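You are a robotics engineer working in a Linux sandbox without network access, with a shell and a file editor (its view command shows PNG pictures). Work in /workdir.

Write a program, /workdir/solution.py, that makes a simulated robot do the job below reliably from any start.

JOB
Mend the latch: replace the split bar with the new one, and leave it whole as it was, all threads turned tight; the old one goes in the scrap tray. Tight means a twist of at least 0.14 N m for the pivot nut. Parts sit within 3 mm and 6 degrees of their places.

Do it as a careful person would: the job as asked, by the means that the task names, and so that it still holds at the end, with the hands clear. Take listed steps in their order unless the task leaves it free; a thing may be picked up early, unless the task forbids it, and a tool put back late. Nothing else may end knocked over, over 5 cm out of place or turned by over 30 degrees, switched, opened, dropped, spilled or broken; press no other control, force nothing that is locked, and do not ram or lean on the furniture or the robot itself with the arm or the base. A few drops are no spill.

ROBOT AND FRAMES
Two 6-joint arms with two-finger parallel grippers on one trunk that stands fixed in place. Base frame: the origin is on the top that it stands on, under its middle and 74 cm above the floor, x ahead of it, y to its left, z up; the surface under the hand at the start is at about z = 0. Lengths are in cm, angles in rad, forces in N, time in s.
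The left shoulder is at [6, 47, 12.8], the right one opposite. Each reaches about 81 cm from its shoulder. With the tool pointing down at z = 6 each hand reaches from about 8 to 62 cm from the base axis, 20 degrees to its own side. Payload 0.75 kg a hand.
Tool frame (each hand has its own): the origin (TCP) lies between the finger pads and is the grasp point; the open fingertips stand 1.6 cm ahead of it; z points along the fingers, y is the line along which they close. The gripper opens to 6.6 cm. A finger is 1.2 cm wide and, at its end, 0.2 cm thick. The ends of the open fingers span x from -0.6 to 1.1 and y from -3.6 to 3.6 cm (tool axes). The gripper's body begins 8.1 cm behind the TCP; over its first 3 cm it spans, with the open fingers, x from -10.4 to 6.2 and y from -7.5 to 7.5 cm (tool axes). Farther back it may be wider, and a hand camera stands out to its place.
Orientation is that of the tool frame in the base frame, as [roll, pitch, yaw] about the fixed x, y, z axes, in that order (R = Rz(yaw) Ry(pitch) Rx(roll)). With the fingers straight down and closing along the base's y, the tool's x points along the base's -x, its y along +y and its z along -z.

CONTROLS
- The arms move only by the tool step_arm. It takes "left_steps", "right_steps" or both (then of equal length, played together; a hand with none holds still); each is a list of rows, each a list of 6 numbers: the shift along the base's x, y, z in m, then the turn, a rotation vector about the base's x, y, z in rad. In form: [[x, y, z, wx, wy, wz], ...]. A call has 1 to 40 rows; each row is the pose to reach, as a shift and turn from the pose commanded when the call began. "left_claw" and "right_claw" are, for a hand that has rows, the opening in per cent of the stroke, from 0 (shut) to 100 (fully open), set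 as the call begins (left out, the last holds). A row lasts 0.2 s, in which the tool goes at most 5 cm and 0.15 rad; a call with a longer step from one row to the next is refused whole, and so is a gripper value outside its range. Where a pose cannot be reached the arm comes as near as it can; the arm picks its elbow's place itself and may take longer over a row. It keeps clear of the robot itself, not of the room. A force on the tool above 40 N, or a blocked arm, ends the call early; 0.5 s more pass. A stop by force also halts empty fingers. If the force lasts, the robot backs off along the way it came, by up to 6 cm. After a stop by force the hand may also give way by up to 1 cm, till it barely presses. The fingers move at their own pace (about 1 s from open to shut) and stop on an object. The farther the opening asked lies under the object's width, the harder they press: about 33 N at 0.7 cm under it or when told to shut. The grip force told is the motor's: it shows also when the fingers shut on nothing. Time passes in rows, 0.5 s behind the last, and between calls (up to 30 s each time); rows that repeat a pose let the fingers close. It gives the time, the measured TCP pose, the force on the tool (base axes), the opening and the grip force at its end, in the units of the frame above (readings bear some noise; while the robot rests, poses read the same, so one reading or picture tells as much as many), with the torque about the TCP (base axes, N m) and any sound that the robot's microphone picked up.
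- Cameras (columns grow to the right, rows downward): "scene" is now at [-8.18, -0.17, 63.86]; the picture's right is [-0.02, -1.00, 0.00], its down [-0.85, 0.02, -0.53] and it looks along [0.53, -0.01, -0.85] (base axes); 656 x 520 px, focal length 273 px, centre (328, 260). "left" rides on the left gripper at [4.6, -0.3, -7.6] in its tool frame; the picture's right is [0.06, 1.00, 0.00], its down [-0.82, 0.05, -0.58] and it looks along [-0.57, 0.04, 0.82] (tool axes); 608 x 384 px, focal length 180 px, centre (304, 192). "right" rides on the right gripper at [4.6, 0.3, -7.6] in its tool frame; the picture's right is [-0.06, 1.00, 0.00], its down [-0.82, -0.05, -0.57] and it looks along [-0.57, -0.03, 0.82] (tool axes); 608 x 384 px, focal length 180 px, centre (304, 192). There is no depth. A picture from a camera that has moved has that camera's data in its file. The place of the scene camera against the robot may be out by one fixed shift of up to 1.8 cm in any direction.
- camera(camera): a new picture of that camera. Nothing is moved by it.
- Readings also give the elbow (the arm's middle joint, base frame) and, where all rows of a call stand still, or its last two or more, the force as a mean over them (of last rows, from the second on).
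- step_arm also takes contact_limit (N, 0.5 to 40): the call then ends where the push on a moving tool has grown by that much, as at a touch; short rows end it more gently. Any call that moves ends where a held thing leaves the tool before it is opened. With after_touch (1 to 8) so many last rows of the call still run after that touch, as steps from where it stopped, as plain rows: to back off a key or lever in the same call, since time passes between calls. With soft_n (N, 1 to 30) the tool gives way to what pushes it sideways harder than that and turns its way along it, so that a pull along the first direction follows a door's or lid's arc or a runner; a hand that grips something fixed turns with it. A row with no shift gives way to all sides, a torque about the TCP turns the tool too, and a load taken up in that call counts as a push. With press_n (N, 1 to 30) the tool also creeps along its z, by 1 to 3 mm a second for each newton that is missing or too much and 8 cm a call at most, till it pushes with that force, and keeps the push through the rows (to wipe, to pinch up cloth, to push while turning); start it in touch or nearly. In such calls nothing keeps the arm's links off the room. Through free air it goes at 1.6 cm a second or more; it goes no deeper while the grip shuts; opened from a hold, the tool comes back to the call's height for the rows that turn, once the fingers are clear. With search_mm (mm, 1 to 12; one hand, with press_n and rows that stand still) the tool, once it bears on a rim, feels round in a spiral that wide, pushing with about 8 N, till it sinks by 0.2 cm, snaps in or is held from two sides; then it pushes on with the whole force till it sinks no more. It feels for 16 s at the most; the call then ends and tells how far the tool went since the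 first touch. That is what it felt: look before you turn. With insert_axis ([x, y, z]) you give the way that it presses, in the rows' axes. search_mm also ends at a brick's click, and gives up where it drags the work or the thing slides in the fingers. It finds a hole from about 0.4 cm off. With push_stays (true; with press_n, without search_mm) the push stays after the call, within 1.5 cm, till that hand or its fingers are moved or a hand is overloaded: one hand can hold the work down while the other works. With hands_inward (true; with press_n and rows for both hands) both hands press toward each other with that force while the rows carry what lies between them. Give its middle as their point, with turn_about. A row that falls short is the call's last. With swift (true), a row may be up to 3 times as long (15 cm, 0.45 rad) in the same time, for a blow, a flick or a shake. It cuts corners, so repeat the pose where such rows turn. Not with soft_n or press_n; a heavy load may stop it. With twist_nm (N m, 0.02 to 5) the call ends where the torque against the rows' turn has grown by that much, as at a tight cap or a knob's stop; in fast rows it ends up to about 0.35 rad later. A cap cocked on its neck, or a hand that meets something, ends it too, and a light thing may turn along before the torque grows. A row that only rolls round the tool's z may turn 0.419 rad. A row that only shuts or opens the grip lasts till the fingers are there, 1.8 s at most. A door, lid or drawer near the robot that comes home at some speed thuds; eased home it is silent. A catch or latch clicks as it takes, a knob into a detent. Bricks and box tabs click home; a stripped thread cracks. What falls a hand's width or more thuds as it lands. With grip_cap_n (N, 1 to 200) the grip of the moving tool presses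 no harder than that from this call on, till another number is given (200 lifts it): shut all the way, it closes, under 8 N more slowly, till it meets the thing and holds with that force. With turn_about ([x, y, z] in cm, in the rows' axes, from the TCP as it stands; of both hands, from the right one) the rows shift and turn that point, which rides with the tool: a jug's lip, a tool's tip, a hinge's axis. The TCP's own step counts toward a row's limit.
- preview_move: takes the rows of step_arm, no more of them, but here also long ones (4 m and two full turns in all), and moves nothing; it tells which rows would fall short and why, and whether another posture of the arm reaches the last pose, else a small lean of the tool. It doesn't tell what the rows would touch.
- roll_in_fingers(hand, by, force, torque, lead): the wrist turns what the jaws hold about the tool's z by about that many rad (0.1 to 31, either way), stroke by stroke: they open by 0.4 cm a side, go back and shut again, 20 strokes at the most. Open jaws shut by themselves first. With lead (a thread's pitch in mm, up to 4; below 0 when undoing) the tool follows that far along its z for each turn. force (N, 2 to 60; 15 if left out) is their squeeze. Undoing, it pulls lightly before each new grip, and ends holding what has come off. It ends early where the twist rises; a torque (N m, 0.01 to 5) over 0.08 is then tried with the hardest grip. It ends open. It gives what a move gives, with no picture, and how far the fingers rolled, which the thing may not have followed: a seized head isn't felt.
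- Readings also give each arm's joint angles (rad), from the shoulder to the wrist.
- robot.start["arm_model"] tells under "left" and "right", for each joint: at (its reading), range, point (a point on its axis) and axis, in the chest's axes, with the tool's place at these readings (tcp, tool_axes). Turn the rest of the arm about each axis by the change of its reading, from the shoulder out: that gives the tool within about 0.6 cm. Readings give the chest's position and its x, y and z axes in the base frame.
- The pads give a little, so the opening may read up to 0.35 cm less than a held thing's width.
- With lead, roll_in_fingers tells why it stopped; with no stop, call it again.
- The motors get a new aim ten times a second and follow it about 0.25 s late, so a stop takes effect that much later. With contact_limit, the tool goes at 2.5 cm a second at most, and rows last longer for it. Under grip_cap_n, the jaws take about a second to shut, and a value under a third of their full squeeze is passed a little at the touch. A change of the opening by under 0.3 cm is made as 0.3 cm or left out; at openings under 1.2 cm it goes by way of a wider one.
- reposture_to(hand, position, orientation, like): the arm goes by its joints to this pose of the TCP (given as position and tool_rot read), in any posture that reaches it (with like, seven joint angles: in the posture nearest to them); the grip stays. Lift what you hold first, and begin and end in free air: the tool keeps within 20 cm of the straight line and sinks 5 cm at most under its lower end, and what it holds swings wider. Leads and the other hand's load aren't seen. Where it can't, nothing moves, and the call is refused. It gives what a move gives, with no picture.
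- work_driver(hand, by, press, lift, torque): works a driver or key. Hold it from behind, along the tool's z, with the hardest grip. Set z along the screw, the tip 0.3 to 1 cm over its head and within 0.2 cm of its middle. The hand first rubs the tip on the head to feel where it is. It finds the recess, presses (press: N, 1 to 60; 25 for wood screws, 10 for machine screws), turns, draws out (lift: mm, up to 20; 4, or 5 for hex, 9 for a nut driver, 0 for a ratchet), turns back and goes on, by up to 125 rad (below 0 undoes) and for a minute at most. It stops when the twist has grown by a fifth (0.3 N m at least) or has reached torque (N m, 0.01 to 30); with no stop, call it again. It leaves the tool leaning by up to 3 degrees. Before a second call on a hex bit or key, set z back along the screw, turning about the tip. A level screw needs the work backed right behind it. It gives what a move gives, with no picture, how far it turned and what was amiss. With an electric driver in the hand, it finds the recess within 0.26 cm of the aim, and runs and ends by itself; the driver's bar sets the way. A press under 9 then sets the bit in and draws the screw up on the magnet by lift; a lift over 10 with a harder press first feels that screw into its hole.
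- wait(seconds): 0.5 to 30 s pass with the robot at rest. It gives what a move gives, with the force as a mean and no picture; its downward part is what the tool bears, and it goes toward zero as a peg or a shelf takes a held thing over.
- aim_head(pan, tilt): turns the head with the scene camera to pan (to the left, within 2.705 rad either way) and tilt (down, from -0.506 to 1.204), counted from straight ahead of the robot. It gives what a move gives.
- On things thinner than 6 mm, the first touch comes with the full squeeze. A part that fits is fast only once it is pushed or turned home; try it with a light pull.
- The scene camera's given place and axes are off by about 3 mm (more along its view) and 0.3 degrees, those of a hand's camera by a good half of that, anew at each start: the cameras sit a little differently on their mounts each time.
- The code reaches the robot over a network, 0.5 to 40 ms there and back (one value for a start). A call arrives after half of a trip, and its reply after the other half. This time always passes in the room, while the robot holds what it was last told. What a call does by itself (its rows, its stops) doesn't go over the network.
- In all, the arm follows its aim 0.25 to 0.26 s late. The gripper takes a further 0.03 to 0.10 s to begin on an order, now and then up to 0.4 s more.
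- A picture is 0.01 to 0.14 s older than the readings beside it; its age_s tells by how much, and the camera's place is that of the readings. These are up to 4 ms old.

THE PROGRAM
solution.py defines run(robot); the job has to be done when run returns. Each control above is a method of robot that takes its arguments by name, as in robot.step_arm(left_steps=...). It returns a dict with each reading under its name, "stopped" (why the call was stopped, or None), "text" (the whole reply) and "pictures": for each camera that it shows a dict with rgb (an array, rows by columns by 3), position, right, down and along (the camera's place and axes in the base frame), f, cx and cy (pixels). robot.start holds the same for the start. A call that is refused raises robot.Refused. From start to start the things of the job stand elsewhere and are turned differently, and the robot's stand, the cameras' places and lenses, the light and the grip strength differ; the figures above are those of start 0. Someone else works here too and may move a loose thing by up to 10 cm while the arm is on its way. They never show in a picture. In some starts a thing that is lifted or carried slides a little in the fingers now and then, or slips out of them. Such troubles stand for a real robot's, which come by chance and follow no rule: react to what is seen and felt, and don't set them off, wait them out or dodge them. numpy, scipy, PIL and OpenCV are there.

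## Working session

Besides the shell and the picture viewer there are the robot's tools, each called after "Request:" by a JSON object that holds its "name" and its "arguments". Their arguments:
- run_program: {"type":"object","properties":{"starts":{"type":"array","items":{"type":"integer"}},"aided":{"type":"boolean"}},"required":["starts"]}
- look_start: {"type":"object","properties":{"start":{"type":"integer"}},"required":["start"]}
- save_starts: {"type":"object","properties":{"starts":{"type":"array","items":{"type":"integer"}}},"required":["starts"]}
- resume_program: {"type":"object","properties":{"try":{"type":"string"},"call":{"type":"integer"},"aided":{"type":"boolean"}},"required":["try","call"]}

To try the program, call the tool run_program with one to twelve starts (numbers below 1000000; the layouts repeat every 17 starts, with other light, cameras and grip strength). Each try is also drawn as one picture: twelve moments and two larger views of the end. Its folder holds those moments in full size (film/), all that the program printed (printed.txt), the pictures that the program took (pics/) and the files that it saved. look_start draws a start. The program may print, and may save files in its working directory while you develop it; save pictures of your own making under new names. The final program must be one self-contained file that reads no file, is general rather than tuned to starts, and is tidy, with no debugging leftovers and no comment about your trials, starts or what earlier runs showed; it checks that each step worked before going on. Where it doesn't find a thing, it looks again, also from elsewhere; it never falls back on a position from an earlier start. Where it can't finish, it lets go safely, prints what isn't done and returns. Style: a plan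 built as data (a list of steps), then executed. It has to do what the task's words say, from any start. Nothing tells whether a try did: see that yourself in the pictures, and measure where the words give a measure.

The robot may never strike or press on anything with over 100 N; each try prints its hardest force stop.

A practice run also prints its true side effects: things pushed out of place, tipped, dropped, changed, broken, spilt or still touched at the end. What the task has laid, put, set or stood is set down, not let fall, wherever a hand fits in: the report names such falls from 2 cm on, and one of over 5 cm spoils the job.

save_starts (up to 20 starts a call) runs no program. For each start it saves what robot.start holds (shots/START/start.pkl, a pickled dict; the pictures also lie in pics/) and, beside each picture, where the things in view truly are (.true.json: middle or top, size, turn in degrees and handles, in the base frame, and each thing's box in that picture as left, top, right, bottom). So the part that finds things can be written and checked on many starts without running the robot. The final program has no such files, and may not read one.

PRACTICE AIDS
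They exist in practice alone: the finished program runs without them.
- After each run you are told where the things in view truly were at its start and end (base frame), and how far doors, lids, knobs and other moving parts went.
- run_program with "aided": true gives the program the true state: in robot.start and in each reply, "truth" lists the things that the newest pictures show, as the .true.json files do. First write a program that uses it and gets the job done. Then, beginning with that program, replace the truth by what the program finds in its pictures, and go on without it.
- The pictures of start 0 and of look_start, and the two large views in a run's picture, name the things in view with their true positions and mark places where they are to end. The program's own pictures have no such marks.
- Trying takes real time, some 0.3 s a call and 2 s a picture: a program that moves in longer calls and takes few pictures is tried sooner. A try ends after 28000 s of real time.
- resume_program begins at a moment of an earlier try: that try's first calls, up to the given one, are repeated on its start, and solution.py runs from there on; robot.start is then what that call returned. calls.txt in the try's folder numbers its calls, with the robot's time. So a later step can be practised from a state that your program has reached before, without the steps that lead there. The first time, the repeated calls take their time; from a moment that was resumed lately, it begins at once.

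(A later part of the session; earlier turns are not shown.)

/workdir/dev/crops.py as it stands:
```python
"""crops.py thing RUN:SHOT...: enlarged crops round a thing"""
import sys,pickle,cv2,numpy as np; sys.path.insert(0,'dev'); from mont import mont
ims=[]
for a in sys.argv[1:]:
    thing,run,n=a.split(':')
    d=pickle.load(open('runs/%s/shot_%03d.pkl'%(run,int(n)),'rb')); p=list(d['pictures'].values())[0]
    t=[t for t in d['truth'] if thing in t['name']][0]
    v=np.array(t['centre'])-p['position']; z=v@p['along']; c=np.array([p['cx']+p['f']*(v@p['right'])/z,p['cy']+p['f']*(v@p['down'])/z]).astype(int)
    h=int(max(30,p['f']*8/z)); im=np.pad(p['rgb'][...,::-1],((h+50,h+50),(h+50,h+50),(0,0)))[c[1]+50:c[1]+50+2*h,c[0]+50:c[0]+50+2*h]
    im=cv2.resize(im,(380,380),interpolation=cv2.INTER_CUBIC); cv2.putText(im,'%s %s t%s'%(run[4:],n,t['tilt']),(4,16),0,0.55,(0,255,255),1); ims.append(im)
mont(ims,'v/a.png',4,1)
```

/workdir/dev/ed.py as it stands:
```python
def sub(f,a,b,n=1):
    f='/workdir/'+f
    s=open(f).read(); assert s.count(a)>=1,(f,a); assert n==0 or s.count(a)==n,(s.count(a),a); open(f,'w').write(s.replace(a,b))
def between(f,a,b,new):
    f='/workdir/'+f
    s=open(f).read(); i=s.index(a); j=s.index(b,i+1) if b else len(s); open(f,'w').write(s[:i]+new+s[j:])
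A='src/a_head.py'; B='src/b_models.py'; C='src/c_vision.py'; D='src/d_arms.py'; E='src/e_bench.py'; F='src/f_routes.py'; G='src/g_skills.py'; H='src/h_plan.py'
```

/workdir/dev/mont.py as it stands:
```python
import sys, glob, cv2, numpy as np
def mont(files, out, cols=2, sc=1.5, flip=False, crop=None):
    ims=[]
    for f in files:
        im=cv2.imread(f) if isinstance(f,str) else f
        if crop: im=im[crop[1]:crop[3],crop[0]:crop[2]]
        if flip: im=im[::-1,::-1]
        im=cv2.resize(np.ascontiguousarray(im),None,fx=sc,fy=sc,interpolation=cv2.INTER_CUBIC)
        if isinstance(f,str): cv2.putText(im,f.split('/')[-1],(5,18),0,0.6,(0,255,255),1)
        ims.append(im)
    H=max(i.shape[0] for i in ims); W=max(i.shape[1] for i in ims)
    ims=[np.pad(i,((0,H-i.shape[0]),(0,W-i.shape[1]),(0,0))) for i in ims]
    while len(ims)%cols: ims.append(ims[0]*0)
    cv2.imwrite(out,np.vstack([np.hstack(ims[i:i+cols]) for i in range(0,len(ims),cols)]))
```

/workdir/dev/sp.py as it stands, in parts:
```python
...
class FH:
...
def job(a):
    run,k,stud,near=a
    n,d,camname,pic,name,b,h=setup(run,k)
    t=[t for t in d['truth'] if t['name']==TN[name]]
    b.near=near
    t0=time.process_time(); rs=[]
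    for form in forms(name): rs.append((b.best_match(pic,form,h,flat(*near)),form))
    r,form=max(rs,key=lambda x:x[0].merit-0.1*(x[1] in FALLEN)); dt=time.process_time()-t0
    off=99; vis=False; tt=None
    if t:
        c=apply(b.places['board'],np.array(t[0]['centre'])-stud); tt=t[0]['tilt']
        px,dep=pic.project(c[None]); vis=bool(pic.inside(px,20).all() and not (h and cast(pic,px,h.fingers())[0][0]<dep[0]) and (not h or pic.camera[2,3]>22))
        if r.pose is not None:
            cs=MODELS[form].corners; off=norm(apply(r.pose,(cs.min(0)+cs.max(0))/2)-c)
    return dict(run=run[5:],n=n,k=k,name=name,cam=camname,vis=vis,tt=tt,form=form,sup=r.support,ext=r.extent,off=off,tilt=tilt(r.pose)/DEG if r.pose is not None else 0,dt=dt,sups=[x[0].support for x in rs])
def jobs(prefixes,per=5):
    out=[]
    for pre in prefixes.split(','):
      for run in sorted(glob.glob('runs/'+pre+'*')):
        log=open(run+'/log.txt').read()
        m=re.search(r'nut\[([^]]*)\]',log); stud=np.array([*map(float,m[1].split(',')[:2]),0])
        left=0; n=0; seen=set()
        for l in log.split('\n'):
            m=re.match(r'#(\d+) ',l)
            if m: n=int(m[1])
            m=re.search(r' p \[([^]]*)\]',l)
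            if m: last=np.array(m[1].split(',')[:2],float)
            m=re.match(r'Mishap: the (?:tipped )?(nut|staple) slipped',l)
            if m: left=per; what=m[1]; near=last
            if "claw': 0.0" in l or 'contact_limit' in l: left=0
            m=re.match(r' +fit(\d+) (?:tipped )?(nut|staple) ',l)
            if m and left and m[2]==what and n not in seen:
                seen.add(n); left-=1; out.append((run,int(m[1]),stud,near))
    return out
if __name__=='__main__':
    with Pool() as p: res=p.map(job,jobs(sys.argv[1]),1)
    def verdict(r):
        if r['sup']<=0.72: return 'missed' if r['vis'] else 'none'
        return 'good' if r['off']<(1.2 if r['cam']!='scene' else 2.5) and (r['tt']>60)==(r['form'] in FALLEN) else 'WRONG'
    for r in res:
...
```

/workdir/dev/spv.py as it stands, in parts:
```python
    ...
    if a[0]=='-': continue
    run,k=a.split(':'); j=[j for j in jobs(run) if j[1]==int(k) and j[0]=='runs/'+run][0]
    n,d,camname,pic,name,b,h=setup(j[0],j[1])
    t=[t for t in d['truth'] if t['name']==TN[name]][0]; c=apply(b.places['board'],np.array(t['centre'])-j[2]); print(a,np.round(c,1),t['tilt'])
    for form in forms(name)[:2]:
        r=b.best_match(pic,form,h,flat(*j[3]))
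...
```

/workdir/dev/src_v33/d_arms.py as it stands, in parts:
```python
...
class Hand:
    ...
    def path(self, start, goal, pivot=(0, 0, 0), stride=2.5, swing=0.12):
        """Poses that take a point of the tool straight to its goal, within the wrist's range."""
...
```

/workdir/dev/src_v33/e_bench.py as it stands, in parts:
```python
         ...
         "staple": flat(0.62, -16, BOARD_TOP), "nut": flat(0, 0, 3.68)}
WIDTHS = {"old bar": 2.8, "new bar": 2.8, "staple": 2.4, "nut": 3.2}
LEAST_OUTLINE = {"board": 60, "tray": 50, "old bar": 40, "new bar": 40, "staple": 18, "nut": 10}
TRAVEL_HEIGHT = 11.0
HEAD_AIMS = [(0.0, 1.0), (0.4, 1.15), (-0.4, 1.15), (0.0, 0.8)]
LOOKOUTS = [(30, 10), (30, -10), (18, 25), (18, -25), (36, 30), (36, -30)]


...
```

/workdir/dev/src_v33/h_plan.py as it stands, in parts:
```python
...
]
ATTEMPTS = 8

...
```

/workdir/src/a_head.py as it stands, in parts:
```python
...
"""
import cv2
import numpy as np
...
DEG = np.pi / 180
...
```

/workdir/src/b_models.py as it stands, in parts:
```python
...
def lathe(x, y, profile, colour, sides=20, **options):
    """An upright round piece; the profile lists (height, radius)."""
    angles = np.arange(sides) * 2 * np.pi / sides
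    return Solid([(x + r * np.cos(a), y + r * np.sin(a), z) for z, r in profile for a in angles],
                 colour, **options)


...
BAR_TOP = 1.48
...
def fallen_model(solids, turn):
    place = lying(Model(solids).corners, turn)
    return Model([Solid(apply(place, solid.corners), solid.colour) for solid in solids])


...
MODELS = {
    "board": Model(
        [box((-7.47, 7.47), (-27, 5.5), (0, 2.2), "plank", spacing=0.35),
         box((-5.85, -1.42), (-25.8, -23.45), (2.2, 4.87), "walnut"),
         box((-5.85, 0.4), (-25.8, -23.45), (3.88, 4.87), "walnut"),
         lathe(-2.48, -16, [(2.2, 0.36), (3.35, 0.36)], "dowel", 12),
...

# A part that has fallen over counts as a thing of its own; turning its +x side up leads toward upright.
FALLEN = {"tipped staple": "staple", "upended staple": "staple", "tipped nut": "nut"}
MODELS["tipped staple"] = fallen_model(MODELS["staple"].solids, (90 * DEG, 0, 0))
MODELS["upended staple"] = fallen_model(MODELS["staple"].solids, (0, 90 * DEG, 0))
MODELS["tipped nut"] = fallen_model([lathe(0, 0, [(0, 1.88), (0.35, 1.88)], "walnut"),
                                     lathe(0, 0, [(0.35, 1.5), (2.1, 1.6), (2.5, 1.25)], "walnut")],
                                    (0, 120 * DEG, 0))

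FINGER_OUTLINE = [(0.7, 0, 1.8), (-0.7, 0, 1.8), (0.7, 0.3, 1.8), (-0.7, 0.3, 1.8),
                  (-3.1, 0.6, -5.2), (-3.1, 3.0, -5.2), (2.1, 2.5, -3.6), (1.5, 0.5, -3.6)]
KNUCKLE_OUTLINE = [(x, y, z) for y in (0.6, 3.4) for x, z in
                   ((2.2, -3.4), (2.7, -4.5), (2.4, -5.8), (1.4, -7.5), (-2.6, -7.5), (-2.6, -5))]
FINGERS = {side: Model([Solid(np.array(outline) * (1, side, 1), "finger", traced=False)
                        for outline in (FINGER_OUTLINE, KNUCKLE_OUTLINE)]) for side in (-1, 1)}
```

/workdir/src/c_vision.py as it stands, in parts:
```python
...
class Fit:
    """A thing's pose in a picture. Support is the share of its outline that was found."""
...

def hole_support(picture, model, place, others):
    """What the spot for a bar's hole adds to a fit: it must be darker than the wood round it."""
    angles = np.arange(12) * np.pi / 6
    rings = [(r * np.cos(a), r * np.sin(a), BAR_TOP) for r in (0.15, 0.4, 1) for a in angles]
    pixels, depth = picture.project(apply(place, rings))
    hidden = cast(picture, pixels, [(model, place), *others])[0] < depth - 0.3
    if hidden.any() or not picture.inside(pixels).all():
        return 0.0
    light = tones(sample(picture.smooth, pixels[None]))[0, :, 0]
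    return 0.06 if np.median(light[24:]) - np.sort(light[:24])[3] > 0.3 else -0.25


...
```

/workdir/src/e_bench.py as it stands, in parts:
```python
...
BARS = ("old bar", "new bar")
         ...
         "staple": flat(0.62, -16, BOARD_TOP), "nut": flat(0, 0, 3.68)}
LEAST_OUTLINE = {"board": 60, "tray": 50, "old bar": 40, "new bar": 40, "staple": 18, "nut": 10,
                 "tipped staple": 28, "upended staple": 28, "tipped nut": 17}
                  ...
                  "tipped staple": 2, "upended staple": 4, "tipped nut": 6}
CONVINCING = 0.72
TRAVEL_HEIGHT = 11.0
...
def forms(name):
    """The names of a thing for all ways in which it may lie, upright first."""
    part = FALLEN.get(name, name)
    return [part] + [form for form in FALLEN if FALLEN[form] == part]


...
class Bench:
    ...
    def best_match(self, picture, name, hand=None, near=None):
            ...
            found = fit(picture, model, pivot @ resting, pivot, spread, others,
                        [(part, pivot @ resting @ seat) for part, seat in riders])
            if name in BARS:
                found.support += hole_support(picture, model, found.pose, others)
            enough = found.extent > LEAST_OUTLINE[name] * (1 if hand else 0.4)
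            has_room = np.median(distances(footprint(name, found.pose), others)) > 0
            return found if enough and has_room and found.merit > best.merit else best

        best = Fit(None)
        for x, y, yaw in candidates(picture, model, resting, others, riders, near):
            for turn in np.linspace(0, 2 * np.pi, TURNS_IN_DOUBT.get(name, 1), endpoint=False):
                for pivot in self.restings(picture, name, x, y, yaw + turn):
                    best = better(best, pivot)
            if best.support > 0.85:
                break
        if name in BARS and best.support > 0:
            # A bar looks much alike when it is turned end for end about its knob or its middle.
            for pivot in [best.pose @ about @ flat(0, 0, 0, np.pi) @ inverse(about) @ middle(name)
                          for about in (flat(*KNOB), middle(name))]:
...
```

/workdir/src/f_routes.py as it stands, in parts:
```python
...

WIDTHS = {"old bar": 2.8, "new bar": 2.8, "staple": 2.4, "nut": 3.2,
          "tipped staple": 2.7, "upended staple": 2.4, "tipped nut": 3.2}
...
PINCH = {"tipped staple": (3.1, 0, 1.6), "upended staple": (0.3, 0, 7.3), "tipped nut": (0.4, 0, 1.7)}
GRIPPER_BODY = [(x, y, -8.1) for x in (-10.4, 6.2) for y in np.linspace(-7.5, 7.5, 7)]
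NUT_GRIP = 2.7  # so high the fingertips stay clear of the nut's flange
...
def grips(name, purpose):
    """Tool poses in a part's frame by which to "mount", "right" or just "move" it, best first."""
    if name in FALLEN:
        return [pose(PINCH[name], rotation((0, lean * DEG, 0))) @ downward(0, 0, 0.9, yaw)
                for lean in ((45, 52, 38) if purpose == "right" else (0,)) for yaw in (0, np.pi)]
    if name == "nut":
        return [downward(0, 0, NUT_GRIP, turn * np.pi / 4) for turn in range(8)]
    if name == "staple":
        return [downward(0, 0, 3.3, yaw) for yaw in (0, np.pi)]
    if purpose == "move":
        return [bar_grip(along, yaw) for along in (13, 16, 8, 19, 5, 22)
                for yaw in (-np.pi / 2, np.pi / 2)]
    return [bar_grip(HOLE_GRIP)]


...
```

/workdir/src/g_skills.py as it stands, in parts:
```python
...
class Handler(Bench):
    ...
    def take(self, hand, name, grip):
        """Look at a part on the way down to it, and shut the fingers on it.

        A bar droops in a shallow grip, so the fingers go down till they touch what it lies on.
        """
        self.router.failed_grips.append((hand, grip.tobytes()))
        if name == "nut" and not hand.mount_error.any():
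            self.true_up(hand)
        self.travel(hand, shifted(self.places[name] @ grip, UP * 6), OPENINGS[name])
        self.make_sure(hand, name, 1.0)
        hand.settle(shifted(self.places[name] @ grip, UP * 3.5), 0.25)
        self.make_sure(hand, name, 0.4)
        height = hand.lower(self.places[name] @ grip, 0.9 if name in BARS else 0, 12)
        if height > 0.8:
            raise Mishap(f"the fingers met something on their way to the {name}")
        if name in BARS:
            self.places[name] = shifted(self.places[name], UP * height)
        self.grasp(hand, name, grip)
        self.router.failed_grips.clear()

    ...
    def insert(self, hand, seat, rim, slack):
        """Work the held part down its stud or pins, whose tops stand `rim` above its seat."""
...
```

Request:
{"name": "run_program", "arguments": {"starts": [0,3,6,8,10,13], "aided": true}}

```text
start 0: the program ran to its end; ended at 1566 s after 703 calls; force stops 0; side effects: none; picture: runs/034_start0/film.png
truly, at the start (base frame, cm): new bar middle [30.8, -11.5, 2.0], turned -176.0 degrees; latch staple middle [38.3, 2.0, 3.6], turned -90.0 degrees; latch keeper middle [35.0, -6.6, 3.6], turned -90.0 degrees; pivot nut middle [37.7, 18.0, 4.9], turned -90.0 degrees; split bar middle [37.7, 6.0, 4.2], turned -90.0 degrees; latch scrap top [36.7, -22.0, 0.4], turned -90.0 degrees; scrap tray middle [36.7, -22.0, 1.5], turned -90.0 degrees; latch leaflet middle [59.8, 11.9, 13.3], turned -89.0 degrees; front shoe middle [24.4, 47.1, 2.5], turned -90.0 degrees; shoe spring middle [26.3, 52.9, 1.4], turned -90.0 degrees; shoe spring middle [22.5, 52.9, 1.4], turned -90.0 degrees
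truly, at the end (base frame, cm): new bar middle [37.7, 6.1, 4.2], turned -90.0 degrees; latch staple middle [38.3, 2.0, 3.6], turned 90.0 degrees; latch keeper middle [35.0, -6.6, 3.6], turned -90.0 degrees; pivot nut middle [37.7, 18.0, 4.9], turned -174.0 degrees; split bar middle [36.4, -21.9, 2.4], turned 180.0 degrees; latch scrap top [36.7, -22.0, 0.4], turned -90.0 degrees; front shoe middle [24.4, 47.1, 2.5], turned -90.0 degrees; shoe spring middle [22.5, 52.9, 1.4], turned -90.0 degrees; shoe spring middle [26.3, 52.9, 1.4], turned -90.0 degrees; scrap tray middle [36.7, -22.0, 1.5], turned -90.0 degrees
] tilt 90
#200 !! staple went [17.  -0.4  4.2] -> [17.4  0.1 11.6] tilt 91
#202 !! staple went [17.4  0.1 11.6] -> [19.8  7.9  8.1] tilt 178
#206 Mishap: something is in the way of the upended staple
#210 !! staple went [19.1  8.4  7.3] -> [21.1 10.5  9. ] tilt 134
#213 Mishap: the upended staple does not come free
#220 Mishap: the upended staple does not come free
#232 !! staple went [21.  10.2  9.4] -> [21.   5.   1.2] tilt 90
#242 !! staple went [21.   5.   1.2] -> [21.2  5.2  8.6] tilt 91
#244 !! staple went [21.2  5.2  8.6] -> [12.9 12.1  7.8] tilt 91
#252 !! staple went [12.9 12.1  7.8] -> [12.7 12.2  4.2] tilt 90
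#260 !! staple went [12.7 12.2  4.2] -> [12.6 12.3 12.9] tilt 90
#262 !! staple went [12.6 12.3 12.9] -> [13.8 20.7  7.8] tilt 1
#272 !! staple went [13.8 20.7  7.8] -> [13.8 20.1  1.4] tilt 0
#400 !! test topple of staple at [30.77 13.72  8.36]
#403 Mishap: the staple slipped out of the left hand
#411 Mishap: the tipped staple is not where it was
#427 !! staple went [29.1 25.9  1.2] -> [29.2 25.8  9.3] tilt 90
#429 !! staple went [29.2 25.8  9.3] -> [22.7 16.5  9.1] tilt 90
#434 !! staple went [22.7 16.5  9.1] -> [22.9 16.6  1.2] tilt 90
#442 !! staple went [22.9 16.6  1.2] -> [22.5 16.5  9.9] tilt 90
#444 !! staple went [22.5 16.5  9.9] -> [19.6 21.6  7.8] tilt 92
#450 !! staple went [19.6 21.6  7.8] -> [19.7 20.4  4.2] tilt 90
#456 Mishap: what seemed to be the upended staple is the staple
#458 Mishap: what seemed to be the staple is the upended staple
#468 !! staple went [19.7 20.4  4.2] -> [19.8 20.7 11.9] tilt 90
#470 !! staple went [19.8 20.7 11.9] -> [13.5 16.5 11.9] tilt 90
#475 !! staple went [13.5 16.5 11.9] -> [13.6 16.6  4.2] tilt 90
#483 !! staple went [13.6 16.6  4.2] -> [13.4 16.9 12.8] tilt 90
#485 !! staple went [13.4 16.9 12.8] -> [20.2 12.9  7.5] tilt 1
#492 !! staple went [20.2 12.9  7.5] -> [19.7 12.7  1.4] tilt 0
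#560 !! test topple of nut at [31.82 10.85  8.08]
#563 Mishap: the nut slipped out of the left hand
#571 Mishap: what seemed to be the nut is the tipped nut
#582 !! nut went [25.1 11.7  1.3] -> [25.1 11.8  8.4] tilt 179
#584 !! nut went [25.1 11.8  8.4] -> [13.5 12.8  9.3] tilt 132
#590 Mishap: something is in the way of the tipped nut
#601 !! nut went [13.4 12.5  9.1] -> [13.5 13.2  1.8] tilt 126
#612 !! nut went [13.5 13.2  1.8] -> [13.6 13.2 10.4] tilt 126
#614 !! nut went [13.6 13.2 10.4] -> [19.9 16.6  8.5] tilt 30
#620 !! nut went [19.9 16.6  8.5] -> [19.3 16.3  1.3] tilt 0
ALL DONE ['heard: snap', '']

start 3: the program ran to its end; ended at 413 s after 156 calls; force stops 0; side effects: none; picture: runs/034_start3/film.png
truly, at the start (base frame, cm): new bar middle [16.0, -16.4, 2.0], turned 48.0 degrees; latch staple middle [38.3, -18.0, 3.6], turned -90.0 degrees; latch keeper middle [35.0, -26.6, 3.6], turned -90.0 degrees; pivot nut middle [37.7, -2.0, 4.9], turned -90.0 degrees; split bar middle [37.7, -14.0, 4.2], turned -90.0 degrees; latch scrap top [36.7, -42.0, 0.4], turned -90.0 degrees; drum clamp plate middle [24.4, 54.8, 2.2], turned -90.0 degrees; setting plate middle [24.4, 60.0, 2.1], turned -90.0 degrees; shoe spring middle [26.3, 32.9, 1.4], turned -90.0 degrees; shoe spring middle [22.5, 32.9, 1.4], turned -90.0 degrees; front shoe middle [24.4, 27.1, 2.5], turned -90.0 degrees; scrap tray middle [36.7, -42.0, 1.5], turned -90.0 degrees
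truly, at the end (base frame, cm): new bar middle [16.0, -16.5, 2.0], turned 48.0 degrees; latch staple middle [38.3, -18.0, 3.6], turned -90.0 degrees; latch keeper middle [35.0, -26.6, 3.6], turned -90.0 degrees; pivot nut middle [28.1, -5.0, 1.6], turned -96.0 degrees; split bar middle [37.7, -14.0, 4.2], turned -90.0 degrees; latch scrap top [36.7, -42.0, 0.4], turned -90.0 degrees; front shoe middle [24.4, 27.1, 2.5], turned -90.0 degrees; shoe spring middle [22.5, 32.9, 1.4], turned -90.0 degrees; shoe spring middle [26.3, 32.9, 1.4], turned -90.0 degrees; drum clamp plate middle [24.4, 54.8, 2.2], turned -90.0 degrees; latch leaflet middle [61.1, -4.2, 13.3], turned -88.0 degrees; setting plate middle [24.4, 60.0, 2.1], turned -90.0 degrees; scrap tray middle [36.7, -42.0, 1.5], turned -90.0 degrees
#90 !! test topple of nut at [32.61 -5.68  8.39]
#93 Mishap: the nut slipped out of the right hand
#101 Mishap: the nut is not where it was
#108 Mishap: the tipped nut is not where it was
#117 Mishap: the tipped nut is not where it was
#124 Mishap: the tipped nut is not where it was
#135 Mishap: the nut is not where it was
#147 Mishap: the nut is not where it was
#155 Mishap: the nut is not where it was
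#156 Not done unscrew the pivot nut and lay it aside

start 6: the program ran to its end; ended at 726 s after 248 calls; force stops 0; side effects: none; picture: runs/034_start6/film.png
truly, at the start (base frame, cm): new bar middle [12.5, -20.9, 2.0], turned -33.0 degrees; latch staple middle [38.3, -18.0, 3.6], turned -90.0 degrees; latch keeper middle [34.9, -26.6, 3.6], turned -90.0 degrees; pivot nut middle [37.7, -2.0, 4.9], turned -90.0 degrees; split bar middle [37.7, -14.0, 4.2], turned -90.0 degrees; latch scrap top [36.7, -42.0, 0.4], turned -90.0 degrees; scrap tray middle [36.7, -42.0, 1.5], turned -90.0 degrees; drum clamp plate middle [24.4, 54.8, 2.2], turned -90.0 degrees; setting plate middle [24.4, 60.0, 2.1], turned -90.0 degrees; shoe spring middle [26.3, 32.9, 1.4], turned -90.0 degrees; shoe spring middle [22.5, 32.9, 1.4], turned -90.0 degrees; front shoe middle [24.4, 27.1, 2.5], turned -90.0 degrees
truly, at the end (base frame, cm): new bar middle [12.5, -20.9, 2.0], turned -33.0 degrees; latch staple middle [38.3, -18.0, 3.6], turned -90.0 degrees; latch keeper middle [34.9, -26.6, 3.6], turned -90.0 degrees; pivot nut middle [18.1, 33.9, 1.7], turned -133.0 degrees; split bar middle [37.7, -14.0, 4.2], turned -90.0 degrees; latch scrap top [36.7, -42.0, 0.4], turned -90.0 degrees; scrap tray middle [36.7, -42.0, 1.5], turned -90.0 degrees; front shoe middle [24.4, 27.1, 2.5], turned -90.0 degrees; shoe spring middle [22.5, 32.9, 1.4], turned -90.0 degrees; shoe spring middle [26.3, 32.9, 1.4], turned -90.0 degrees; drum clamp plate middle [24.4, 54.8, 2.2], turned -90.0 degrees; latch leaflet middle [57.5, -7.8, 13.3], turned -93.0 degrees; setting plate middle [24.4, 60.0, 2.1], turned -90.0 degrees
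#95 !! test topple of nut at [29.65 -4.58  9.19]
#98 Mishap: the nut slipped out of the right hand
#125 Mishap: the nut is nowhere to be seen
#132 Mishap: the tipped nut is not where it was
#159 Mishap: the nut is nowhere to be seen
#186 Mishap: the nut is nowhere to be seen
#195 Mishap: the tipped nut is not where it was
#222 Mishap: the nut is nowhere to be seen
#248 Mishap: the nut is nowhere to be seen
#248 Not done unscrew the pivot nut and lay it aside

start 8: the program ran to its end; ended at 346 s after 127 calls; force stops 0; side effects: none; picture: runs/034_start8/film.png
truly, at the start (base frame, cm): new bar middle [19.8, -2.2, 2.0], turned -67.0 degrees; latch staple middle [38.3, -13.0, 3.6], turned -90.0 degrees; latch keeper middle [34.9, -21.6, 3.6], turned -90.0 degrees; pivot nut middle [37.7, 3.0, 4.9], turned -90.0 degrees; split bar middle [37.7, -9.0, 4.2], turned -90.0 degrees; latch scrap top [36.7, -37.0, 0.4], turned -90.0 degrees; shoe spring middle [26.3, 37.9, 1.4], turned -90.0 degrees; shoe spring middle [22.5, 37.9, 1.4], turned -90.0 degrees; front shoe middle [24.4, 32.1, 2.5], turned -90.0 degrees; scrap tray middle [36.7, -37.0, 1.5], turned -90.0 degrees
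truly, at the end (base frame, cm): new bar middle [19.8, -2.2, 2.0], turned -67.0 degrees; latch staple middle [38.3, -13.0, 3.6], turned -90.0 degrees; latch keeper middle [34.9, -21.6, 3.6], turned -90.0 degrees; pivot nut middle [34.6, -2.0, 3.5], turned -65.0 degrees; split bar middle [37.7, -9.0, 4.2], turned -90.0 degrees; latch scrap top [36.7, -37.0, 0.4], turned -90.0 degrees; latch leaflet middle [58.9, -1.4, 13.3], turned -91.0 degrees; front shoe middle [24.4, 32.1, 2.5], turned -90.0 degrees; shoe spring middle [26.3, 37.9, 1.4], turned -90.0 degrees; shoe spring middle [22.5, 37.9, 1.4], turned -90.0 degrees; drum clamp plate middle [24.4, 59.8, 2.2], turned -90.0 degrees; scrap tray middle [36.7, -37.0, 1.5], turned -90.0 degrees; setting plate middle [24.4, 65.0, 2.1], turned -90.0 degrees
#82 !! test topple of nut at [30.91 -0.    8.4 ]
#85 Mishap: the nut slipped out of the left hand
#98 Mishap: what seemed to be the nut is the tipped nut
#101 Mishap: what seemed to be the tipped nut is the nut
#107 Mishap: what seemed to be the nut is the tipped nut
#111 Mishap: what seemed to be the tipped nut is the nut
#118 Mishap: what seemed to be the nut is the tipped nut
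#122 Mishap: the tipped nut has moved
#126 Mishap: the tipped nut has moved
#127 Not done unscrew the pivot nut and lay it aside

start 10: the program ran to its end; ended at 634 s after 204 calls; force stops 0; side effects: none; picture: runs/034_start10/film.png
truly, at the start (base frame, cm): new bar middle [16.6, -9.9, 2.0], turned -56.0 degrees; latch staple middle [38.3, -13.0, 3.6], turned -90.0 degrees; latch keeper middle [35.0, -21.6, 3.6], turned -90.0 degrees; pivot nut middle [37.7, 3.0, 4.9], turned -90.0 degrees; split bar middle [37.7, -9.0, 4.2], turned -90.0 degrees; latch scrap top [36.7, -37.0, 0.4], turned -90.0 degrees; scrap tray middle [36.7, -37.0, 1.5], turned -90.0 degrees; front shoe middle [24.4, 32.1, 2.5], turned -90.0 degrees; latch leaflet middle [61.8, -8.7, 13.3], turned -91.0 degrees; shoe spring middle [26.3, 37.9, 1.4], turned -90.0 degrees; shoe spring middle [22.5, 37.9, 1.4], turned -90.0 degrees
truly, at the end (base frame, cm): new bar middle [16.6, -9.9, 2.0], turned -56.0 degrees; latch staple middle [38.3, -13.0, 3.6], turned -90.0 degrees; latch keeper middle [35.0, -21.6, 3.6], turned -90.0 degrees; pivot nut middle [28.3, 5.4, 1.3], turned 104.0 degrees; split bar middle [37.7, -9.0, 4.2], turned -90.0 degrees; latch scrap top [36.7, -37.0, 0.4], turned -90.0 degrees; front shoe middle [24.4, 32.1, 2.5], turned -90.0 degrees; scrap tray middle [36.7, -37.0, 1.5], turned -90.0 degrees; shoe spring middle [26.3, 37.9, 1.4], turned -90.0 degrees; shoe spring middle [22.5, 37.9, 1.4], turned -90.0 degrees; latch leaflet middle [61.8, -8.7, 13.3], turned -91.0 degrees
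#86 !! test topple of nut at [34.99 -2.59  9.2 ]
#89 Mishap: the nut slipped out of the left hand
#91 Mishap: the left hand did not get back
#102 Mishap: the tipped nut has moved
#106 Mishap: the tipped nut is not where it was
#130 Mishap: the tipped nut is not where it was
#154 Mishap: the tipped nut is not where it was
#179 Mishap: the nut is not where it was
#203 Mishap: the tipped nut has moved
#204 Not done unscrew the pivot nut and lay it aside

start 13: the program ran to its end; ended at 569 s after 209 calls; force stops 0; side effects: none; picture: runs/034_start13/film.png
truly, at the start (base frame, cm): new bar middle [18.4, 14.3, 2.0], turned 51.0 degrees; latch staple middle [38.3, 2.0, 3.6], turned -90.0 degrees; latch keeper middle [34.9, -6.6, 3.6], turned -90.0 degrees; pivot nut middle [37.7, 18.0, 4.9], turned -90.0 degrees; split bar middle [37.7, 6.0, 4.2], turned -90.0 degrees; latch scrap top [36.7, -22.0, 0.4], turned -90.0 degrees; scrap tray middle [36.7, -22.0, 1.5], turned -90.0 degrees; latch leaflet middle [58.6, 8.1, 13.3], turned -82.0 degrees; front shoe middle [24.4, 47.1, 2.5], turned -90.0 degrees; shoe spring middle [26.3, 52.9, 1.4], turned -90.0 degrees; shoe spring middle [22.5, 52.9, 1.4], turned -90.0 degrees
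truly, at the end (base frame, cm): new bar middle [18.4, 14.3, 2.0], turned 51.0 degrees; latch staple middle [38.3, 2.0, 3.6], turned -90.0 degrees; latch keeper middle [34.9, -6.6, 3.6], turned -90.0 degrees; pivot nut middle [18.1, 1.5, 1.6], turned -163.0 degrees; split bar middle [37.7, 6.0, 4.2], turned -90.0 degrees; latch scrap top [36.7, -22.0, 0.4], turned -90.0 degrees; scrap tray middle [36.7, -22.0, 1.5], turned -90.0 degrees; latch leaflet middle [58.6, 8.1, 13.3], turned -82.0 degrees
#82 !! test topple of nut at [28.68  0.45  8.  ]
#85 Mishap: the nut slipped out of the left hand
#93 Mishap: the nut is not where it was
#102 Mishap: the nut is not where it was
#112 Mishap: the nut is not where it was
#120 Mishap: the tipped nut is not where it was
#156 !! nut went [27.4  3.8  1.6] -> [27.5  3.3  9.5] tilt 93
#158 !! nut went [27.5  3.3  9.5] -> [18.2  0.3  9.9] tilt 118
#164 !! nut went [18.2  0.3  9.9] -> [18.1  1.5  1.6] tilt 93
#164 Mishap: the tipped nut is not where it was
#190 Mishap: the nut is not where it was
#208 Mishap: the nut is not where it was
#209 Not done unscrew the pivot nut and lay it aside
```

```bash
cd /workdir && for r in 3 6 8 10 13; do echo "== $r"; grep -E "camera (left|right)" runs/034_start$r/log.txt | sed -E 's/^(#[0-9]+) camera (\w+).* nut(\[[^]]*\] y\S+ t\S+).*/\1 \2 \3/' | grep -E "^#[0-9]+ (left|right) \[" | awk '{n=substr($1,2)+0; if (n>84 && n<140) print}' | head -12 | tr '\n' ';'; echo; done
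```

```text
== 3
#88 right [37.6, -2.2, 6.4] y153.0 t2;#96 right [28.1, -5.0, 1.6] y-96.0 t93;#101 right [28.1, -5.0, 1.6] y-96.0 t93;#104 right [28.1, -5.0, 1.6] y-96.0 t93;#106 right [28.1, -5.0, 1.6] y-96.0 t93;#108 right [28.1, -5.0, 1.6] y-96.0 t93;#111 right [28.1, -5.0, 1.6] y-96.0 t93;#113 right [28.1, -5.0, 1.6] y-96.0 t93;#117 right [28.1, -5.0, 1.6] y-96.0 t93;#120 right [28.1, -5.0, 1.6] y-96.0 t93;#124 left [28.1, -5.0, 1.6] y-96.0 t93;#128 right [28.1, -5.0, 1.6] y-96.0 t93;
== 6
#93 right [37.6, -2.1, 6.4] y156.0 t2;#101 right [18.1, 33.9, 1.7] y-133.0 t99;#110 left [18.1, 33.9, 1.7] y-133.0 t99;#113 right [18.1, 33.9, 1.7] y-133.0 t99;#116 left [18.1, 33.9, 1.7] y-133.0 t99;#119 right [18.1, 33.9, 1.7] y-133.0 t99;#122 left [18.1, 33.9, 1.7] y-133.0 t99;#125 right [18.1, 33.9, 1.7] y-133.0 t99;#127 right [18.1, 33.9, 1.7] y-133.0 t99;#132 left [18.1, 33.9, 1.7] y-133.0 t99;#135 left [18.1, 33.9, 1.7] y-133.0 t99;
== 8
#88 left [34.6, -2.0, 3.5] y-65.0 t180;#92 right [34.6, -2.0, 3.5] y-65.0 t180;#94 right [34.6, -2.0, 3.5] y-65.0 t180;#96 right [34.6, -2.0, 3.5] y-65.0 t180;#98 right [34.6, -2.0, 3.5] y-65.0 t180;#101 left [34.6, -2.0, 3.5] y-65.0 t180;#104 left [34.6, -2.0, 3.5] y-65.0 t180;#107 left [34.6, -2.0, 3.5] y-65.0 t180;#111 right [34.6, -2.0, 3.5] y-65.0 t180;#114 right [34.6, -2.0, 3.5] y-65.0 t180;#118 right [34.6, -2.0, 3.5] y-65.0 t180;#122 left [34.6, -2.0, 3.5] y-65.0 t180;
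== 10
#85 left [37.5, 3.2, 7.6] y85.0 t2;#94 right [28.3, 5.4, 1.3] y104.0 t180;#102 right [28.3, 5.4, 1.3] y104.0 t180;#106 left [28.3, 5.4, 1.3] y104.0 t180;#109 left [28.3, 5.4, 1.3] y104.0 t180;#118 left [28.3, 5.4, 1.3] y104.0 t180;#121 right [28.3, 5.4, 1.3] y104.0 t180;#124 left [28.3, 5.4, 1.3] y104.0 t180;#127 right [28.3, 5.4, 1.3] y104.0 t180;#130 left [28.3, 5.4, 1.3] y104.0 t180;#133 left [28.3, 5.4, 1.3] y104.0 t180;
== 13
#88 left [27.4, 3.8, 1.6] y-149.0 t93;#93 left [27.4, 3.8, 1.6] y-149.0 t93;#96 left [27.4, 3.8, 1.6] y-149.0 t93;#102 left [27.4, 3.8, 1.6] y-149.0 t93;#105 left [27.4, 3.8, 1.6] y-149.0 t93;#112 left [27.4, 3.8, 1.6] y-149.0 t93;#115 left [27.4, 3.8, 1.6] y-149.0 t93;#120 right [27.4, 3.8, 1.6] y-149.0 t93;#123 right [27.4, 3.8, 1.6] y-149.0 t93;#132 left [27.4, 3.8, 1.6] y-149.0 t93;#135 right [27.4, 3.8, 1.6] y-149.0 t93;#138 left [27.4, 3.8, 1.6] y-149.0 t93;
```

```bash
cd /workdir && python3 dev/crops.py nut:034_start3:96 nut:034_start3:104 nut:034_start3:106 nut:034_start3:113 nut:034_start13:88 nut:034_start13:93 nut:034_start6:110 nut:034_start8:88 nut:034_start8:96 nut:034_start10:102 nut:034_start10:109 nut:034_start13:102
```

```text
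(no output)
```

View /workdir/v/a.png

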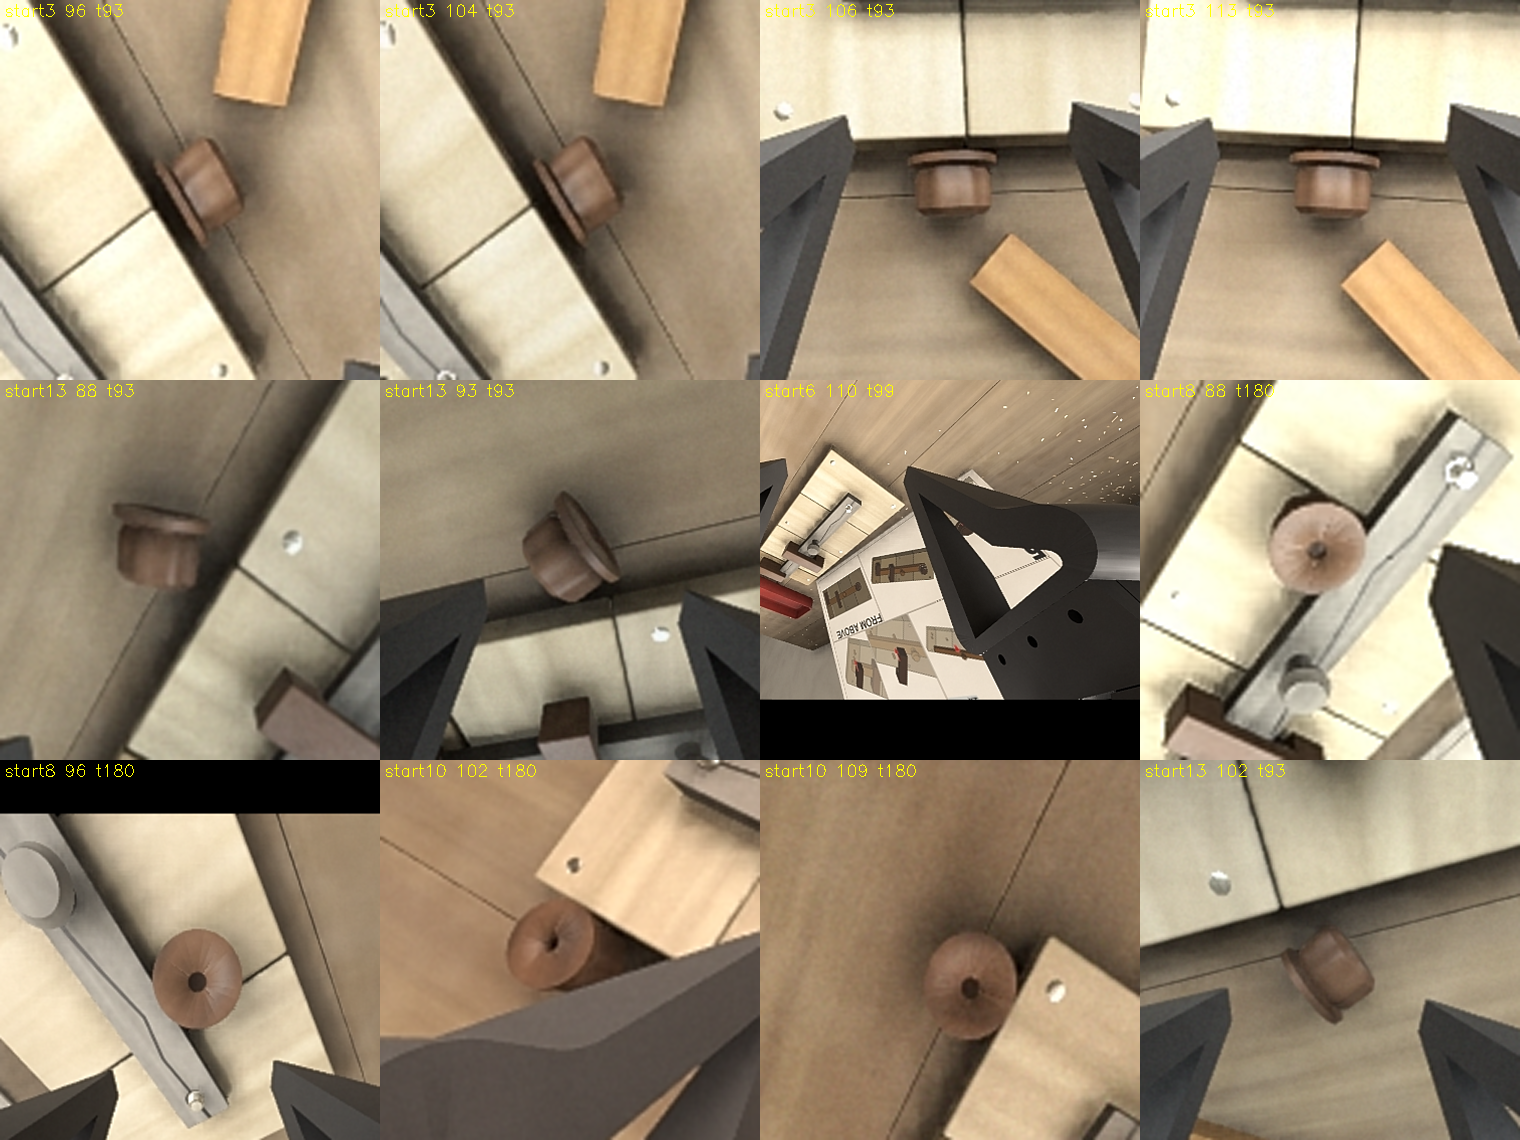

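```bash
cd /workdir && cat > /tmp/e.py <<'EOF'
import sys; sys.path.insert(0,'dev')
from ed import *
between(B,'\n# A part that has fallen','FINGER_OUTLINE','''
# A part that has fallen over counts as a thing of its own; turning its +x side up leads toward upright.
# Each has: how it is turned in degrees, where to pinch it, and how many headings look much alike.
Fallen = namedtuple("Fallen", "part turn pinch headings")
FALLEN = {
    "tipped staple": Fallen("staple", (90, 0, 0), (3.1, 0, 1.6), 2),
    "upended staple": Fallen("staple", (0, 90, 0), (0.3, 0, 7.3), 4),
    "upturned staple": Fallen("staple", (0, 180, 0), (3.1, 0, 1.7), 1),
    "tipped nut": Fallen("nut", (0, 95, 0), (0.3, 0, 1.8), 6),
    "leaning nut": Fallen("nut", (0, 126, 0), (0.4, 0, 1.7), 6),
    "upturned nut": Fallen("nut", (0, 180, 0), (0.2, 0, 1.7), 1),
}
SIDE_VIEWS = {"staple": MODELS["staple"].solids,
              "nut": [lathe(0, 0, [(0, 1.88), (0.35, 1.88)], "walnut"),
                      lathe(0, 0, [(0.35, 1.58), (2.1, 1.6), (2.5, 1.28)], "walnut")]}
MODELS.update({name: fallen_model(SIDE_VIEWS[form.part], np.multiply(form.turn, DEG))
               for name, form in FALLEN.items()})

''')
sub(A,'import cv2','from collections import namedtuple\n\nimport cv2')
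between(E,'LEAST_OUTLINE = {','CONVINCING','''LEAST_OUTLINE = {"board": 60, "tray": 50, "old bar": 40, "new bar": 40, "staple": 18, "nut": 10}
LEAST_OUTLINE.update({name: 1.6 * LEAST_OUTLINE[form.part] for name, form in FALLEN.items()})
HOLES = {"old bar": BAR_TOP, "new bar": BAR_TOP, "upturned nut": 2.5}
''')
sub(E,'''    part = FALLEN.get(name, name)
    return [part] + [form for form in FALLEN if FALLEN[form] == part]''','''    part = FALLEN[name].part if name in FALLEN else name
    return [part] + [form for form in FALLEN if FALLEN[form].part == part]''')
sub(E,'''        best = Fit(None)
        for x, y, yaw in candidates''','''        best = Fit(None)
        headings = FALLEN[name].headings if name in FALLEN else 2 if name in ("board", *BARS) else 1
        for x, y, yaw in candidates''')
sub(E,'TURNS_IN_DOUBT.get(name, 1)','headings')
sub(E,'''            if name in BARS:
                found.support += hole_support(picture, model, found.pose, others)''','''            if name in HOLES:
                found.support += hole_support(picture, model, found.pose, HOLES[name], others)''')
sub(C,'''def hole_support(picture, model, place, others):
    """What the spot for a bar's hole adds to a fit: it must be darker than the wood round it."""''','''def hole_support(picture, model, place, height, others):
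    """What the spot for a part's hole adds to a fit: it must be darker than the wood round it."""''')
sub(C,'r * np.sin(a), BAR_TOP)','r * np.sin(a), height)')
between(F,'WIDTHS = {','GRIPPER_BODY','''WIDTHS = {"old bar": 2.8, "new bar": 2.8, "staple": 2.4, "nut": 3.2}
WIDTHS.update({name: np.ptp(MODELS[name].corners[:, 1]).clip(0, 3.4) for name in FALLEN})
OPENINGS = {"old bar": 4.3, "new bar": 4.3, "staple": 3.9, "nut": 5.4,
            **{name: WIDTHS[name] + 2.2 for name in FALLEN}}
CARRY_HEIGHT = {"old bar": 7.0, "new bar": 7.0, "staple": 5.6, "nut": 5.4, **dict.fromkeys(FALLEN, 8.0)}
''')
sub(F,'PINCH[name]','FALLEN[name].pinch')
sub(H,'ATTEMPTS = 8','ATTEMPTS = 12')
sub('dev/sp.py',"(r['tt']>60)==(r['form'] in FALLEN)","abs(r['tt']-(max(FALLEN[r['form']].turn) if r['form'] in FALLEN else 0))<(33 if r['tt']<150 else 5)")
sub('dev/sp.py',r"(?:tipped )?(nut|staple) ',l)",r"(?:\w+ )?(nut|staple) ',l)")
sub('dev/sp.py',"if __name__=='__main__':\n    with Pool() as p: res=p.map(job,jobs(sys.argv[1]),1)","if __name__=='__main__':\n    with Pool() as p: res=p.map(job,jobs(sys.argv[1],int(os.environ.get('PER',5))),1)")
sub('dev/sp.py',"    def verdict(r):","    pickle.dump(res,open('/tmp/sp.pkl','wb'))\n    def verdict(r):")
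sub('dev/spv.py',"jobs(run)","jobs(run,99)")
sub('dev/spv.py',"forms(name)[:2]","forms(name)")
EOF
python3 /tmp/e.py && export OMP_NUM_THREADS=1 OPENBLAS_NUM_THREADS=1 && time PER=8 python3 dev/sp.py 034 -v | cut -c1-150
```

```text
missed 034_start0 #93 fit21 left nut true tilt 93: tipped nut sup 0.00/0.71/0.00/0.00 ext 17 off 0.3 tilt 8
WRONG  034_start0 #96 fit98 scene nut true tilt 93: nut sup 0.92/0.85/0.92/0.63 ext 7 off 0.8 tilt 1
good   034_start0 #98 fit125 left nut true tilt 93: tipped nut sup 0.65/0.89/0.82/0.23 ext 31 off 0.3 tilt 1
good   034_start0 #101 fit197 left nut true tilt 93: tipped nut sup 0.52/0.92/0.76/0.50 ext 29 off 0.2 tilt 2
good   034_start0 #103 fit278 left nut true tilt 93: tipped nut sup 0.64/0.93/0.66/0.42 ext 31 off 0.2 tilt 2
good   034_start0 #152 fit416 left staple true tilt 90: tipped staple sup 0.71/0.92/0.76/0.72 ext 80 off 0.1 tilt 0
good   034_start0 #154 fit438 left staple true tilt 90: tipped staple sup 0.75/0.88/0.66/0.61 ext 107 off 0.3 tilt 1
good   034_start0 #156 fit440 left staple true tilt 90: tipped staple sup 0.79/0.95/0.45/0.53 ext 99 off 0.3 tilt 1
none   034_start0 #406 fit761 left staple true tilt 90: staple sup 0.61/0.43/0.51/0.55 ext 57 off 24.3 tilt 4
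good   034_start0 #409 fit828 scene staple true tilt 90: tipped staple sup 0.80/0.92/0.63/0.87 ext 33 off 0.2 tilt 1
none   034_start0 #411 fit847 left staple true tilt 90: staple sup 0.71/0.62/0.52/0.61 ext 65 off 1.4 tilt 5
missed 034_start0 #414 fit877 left staple true tilt 90: staple sup 0.68/0.69/0.37/0.70 ext 61 off 0.3 tilt 4
good   034_start0 #417 fit916 scene staple true tilt 90: tipped staple sup 0.79/0.92/0.69/0.85 ext 33 off 0.2 tilt 1
WRONG  034_start0 #419 fit934 left staple true tilt 90: staple sup 0.81/0.79/0.47/0.67 ext 72 off 0.9 tilt 6
WRONG  034_start0 #423 fit964 left staple true tilt 90: staple sup 0.77/0.78/0.47/0.64 ext 78 off 0.7 tilt 5
good   034_start0 #566 fit1221 left nut true tilt 180: upturned nut sup 0.65/0.54/0.66/1.04 ext 27 off 0.2 tilt 1
WRONG  034_start0 #569 fit1298 scene nut true tilt 180: nut sup 0.78/0.73/0.73/0.61 ext 8 off 0.5 tilt 1
WRONG  034_start0 #571 fit1361 left nut true tilt 180: leaning nut sup 0.57/0.54/0.97/0.96 ext 44 off 0.9 tilt 17
good   034_start0 #574 fit1379 left nut true tilt 180: upturned nut sup 0.45/0.46/0.95/1.06 ext 30 off 0.2 tilt 1
good   034_start0 #578 fit1446 left nut true tilt 180: upturned nut sup 0.63/0.46/0.98/1.06 ext 35 off 0.6 tilt 1
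none   034_start10 #94 fit19 right nut true tilt 180: tipped nut sup 0.00/0.53/0.00/0.00 ext 21 off 18.3 tilt 6
good   034_start10 #97 fit66 scene nut true tilt 180: upturned nut sup 0.62/0.64/0.64/0.83 ext 15 off 0.3 tilt 2
good   034_start10 #99 fit120 scene nut true tilt 180: upturned nut sup 0.66/0.59/0.65/0.78 ext 15 off 0.2 tilt 1
WRONG  034_start10 #102 fit190 right nut true tilt 180: upturned nut sup 0.71/0.67/0.77/0.89 ext 18 off 1.7 tilt 3
good   034_start10 #106 fit257 left nut true tilt 180: upturned nut sup 0.46/0.42/0.60/0.75 ext 31 off 0.4 tilt 6
WRONG  034_start10 #109 fit307 left nut true tilt 180: upturned nut sup 0.00/0.00/0.00/0.74 ext 18 off 2.1 tilt 0
good   034_start10 #112 fit348 scene nut true tilt 180: upturned nut sup 0.69/0.65/0.69/0.83 ext 15 off 0.4 tilt 3
good   034_start10 #114 fit377 scene nut true tilt 180: upturned nut sup 0.66/0.74/0.67/0.82 ext 16 off 1.4 tilt 3
missed 034_start13 #88 fit23 left nut true tilt 93: tipped nut sup 0.00/0.65/0.00/0.00 ext 19 off 0.3 tilt 3
WRONG  034_start13 #91 fit80 scene nut true tilt 93: nut sup 0.74/0.75/0.50/0.44 ext 6 off 0.8 tilt 0
none   034_start13 #93 fit139 left nut true tilt 93: nut sup 0.56/0.58/0.57/0.19 ext 12 off 8.3 tilt 4
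missed 034_start13 #96 fit186 left nut true tilt 93: tipped nut sup 0.00/0.59/0.00/0.00 ext 16 off 0.3 tilt 3
WRONG  034_start13 #99 fit243 scene nut true tilt 93: nut sup 0.72/0.75/0.63/0.52 ext 6 off 0.8 tilt 1
good   034_start13 #102 fit281 left nut true tilt 93: tipped nut sup 0.36/0.78/0.62/0.40 ext 27 off 0.4 tilt 0
missed 034_start13 #105 fit321 left nut true tilt 93: tipped nut sup 0.00/0.61/0.00/0.00 ext 16 off 0.3 tilt 2
WRONG  034_start13 #108 fit366 scene nut true tilt 93: tipped nut sup 0.60/0.76/0.61/0.42 ext 9 off 8.0 tilt 6
missed 034_start3 #96 fit17 right nut true tilt 93: leaning nut sup 0.49/0.52/0.71/0.00 ext 20 off 1.7 tilt 9
WRONG  034_start3 #99 fit66 scene nut true tilt 93: leaning nut sup 0.74/0.72/0.86/0.39 ext 11 off 2.8 tilt 1
none   034_start3 #101 fit105 right nut true tilt 93: nut sup 0.53/0.55/0.56/0.27 ext 18 off 0.7 tilt 5
WRONG  034_start3 #104 fit169 right nut true tilt 93: leaning nut sup 0.52/0.54/0.77/0.00 ext 21 off 1.7 tilt 8
none   034_start3 #106 fit206 right nut true tilt 93: leaning nut sup 0.50/0.63/0.68/0.15 ext 23 off 1.7 tilt 4
none   034_start3 #108 fit246 right nut true tilt 93: nut sup 0.56/0.59/0.60/0.22 ext 18 off 0.8 tilt 1
missed 034_start3 #111 fit313 right nut true tilt 93: tipped nut sup 0.53/0.64/0.64/0.00 ext 20 off 1.5 tilt 14
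WRONG  034_start3 #113 fit391 right nut true tilt 93: leaning nut sup 0.62/0.66/0.72/0.30 ext 23 off 1.7 tilt 5
none   034_start6 #101 fit23 right nut true tilt 99: tipped nut sup 0.00/0.50/0.00/0.00 ext 17 off 43.1 tilt 6
missed 034_start6 #104 fit74 scene nut true tilt 99: leaning nut sup 0.00/0.58/0.64/0.00 ext 10 off 56.2 tilt 3
missed 034_start6 #106 fit126 scene nut true tilt 99: leaning nut sup 0.00/0.50/0.57/0.00 ext 10 off 47.3 tilt 2
missed 034_start6 #108 fit189 scene nut true tilt 99: leaning nut sup 0.00/0.47/0.59/0.00 ext 8 off 45.3 tilt 1
none   034_start6 #110 fit245 left nut true tilt 99: nut sup 0.00/0.00/0.00/0.00 ext 0 off 99.0 tilt 0
none   034_start6 #113 fit311 right nut true tilt 99: leaning nut sup 0.00/0.00/0.39/0.00 ext 17 off 52.2 tilt 16
none   034_start6 #116 fit390 left nut true tilt 99: nut sup 0.00/0.00/0.00/0.00 ext 0 off 99.0 tilt 0
none   034_start6 #119 fit446 right nut true tilt 99: nut sup 0.00/0.00/0.00/0.00 ext 0 off 99.0 tilt 0
good   034_start8 #88 fit19 left nut true tilt 180: upturned nut sup 0.79/0.00/0.84/0.96 ext 25 off 1.1 tilt 6
good   034_start8 #98 fit93 right nut true tilt 180: upturned nut sup 0.78/0.53/0.90/0.96 ext 36 off 0.2 tilt 6
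good   034_start8 #101 fit128 left nut true tilt 180: upturned nut sup 0.77/0.00/0.81/0.92 ext 29 off 0.4 tilt 2
good   034_start8 #104 fit214 left nut true tilt 180: upturned nut sup 0.67/0.60/0.83/0.91 ext 35 off 0.6 tilt 2
good   034_start8 #107 fit294 left nut true tilt 180: upturned nut sup 0.67/0.47/0.85/0.96 ext 42 off 0.2 tilt 6
good   034_start8 #111 fit353 right nut true tilt 180: upturned nut sup 0.80/0.40/0.83/0.93 ext 28 off 0.1 tilt 1
good   034_start8 #114 fit412 right nut true tilt 180: upturned nut sup 0.78/0.52/0.87/0.95 ext 31 off 0.1 tilt 5
good   034_start8 #118 fit448 right nut true tilt 180: upturned nut sup 0.58/0.54/0.87/0.92 ext 37 off 0.1 tilt 8
hand {'good': 19, 'missed': 7, 'WRONG': 7, 'none': 12}
scene {'good': 6, 'missed': 3, 'WRONG': 6, 'none': 0}
mean s 9.8
real	5m8.399s
user	9m45.967s
sys	0m2.647s
```

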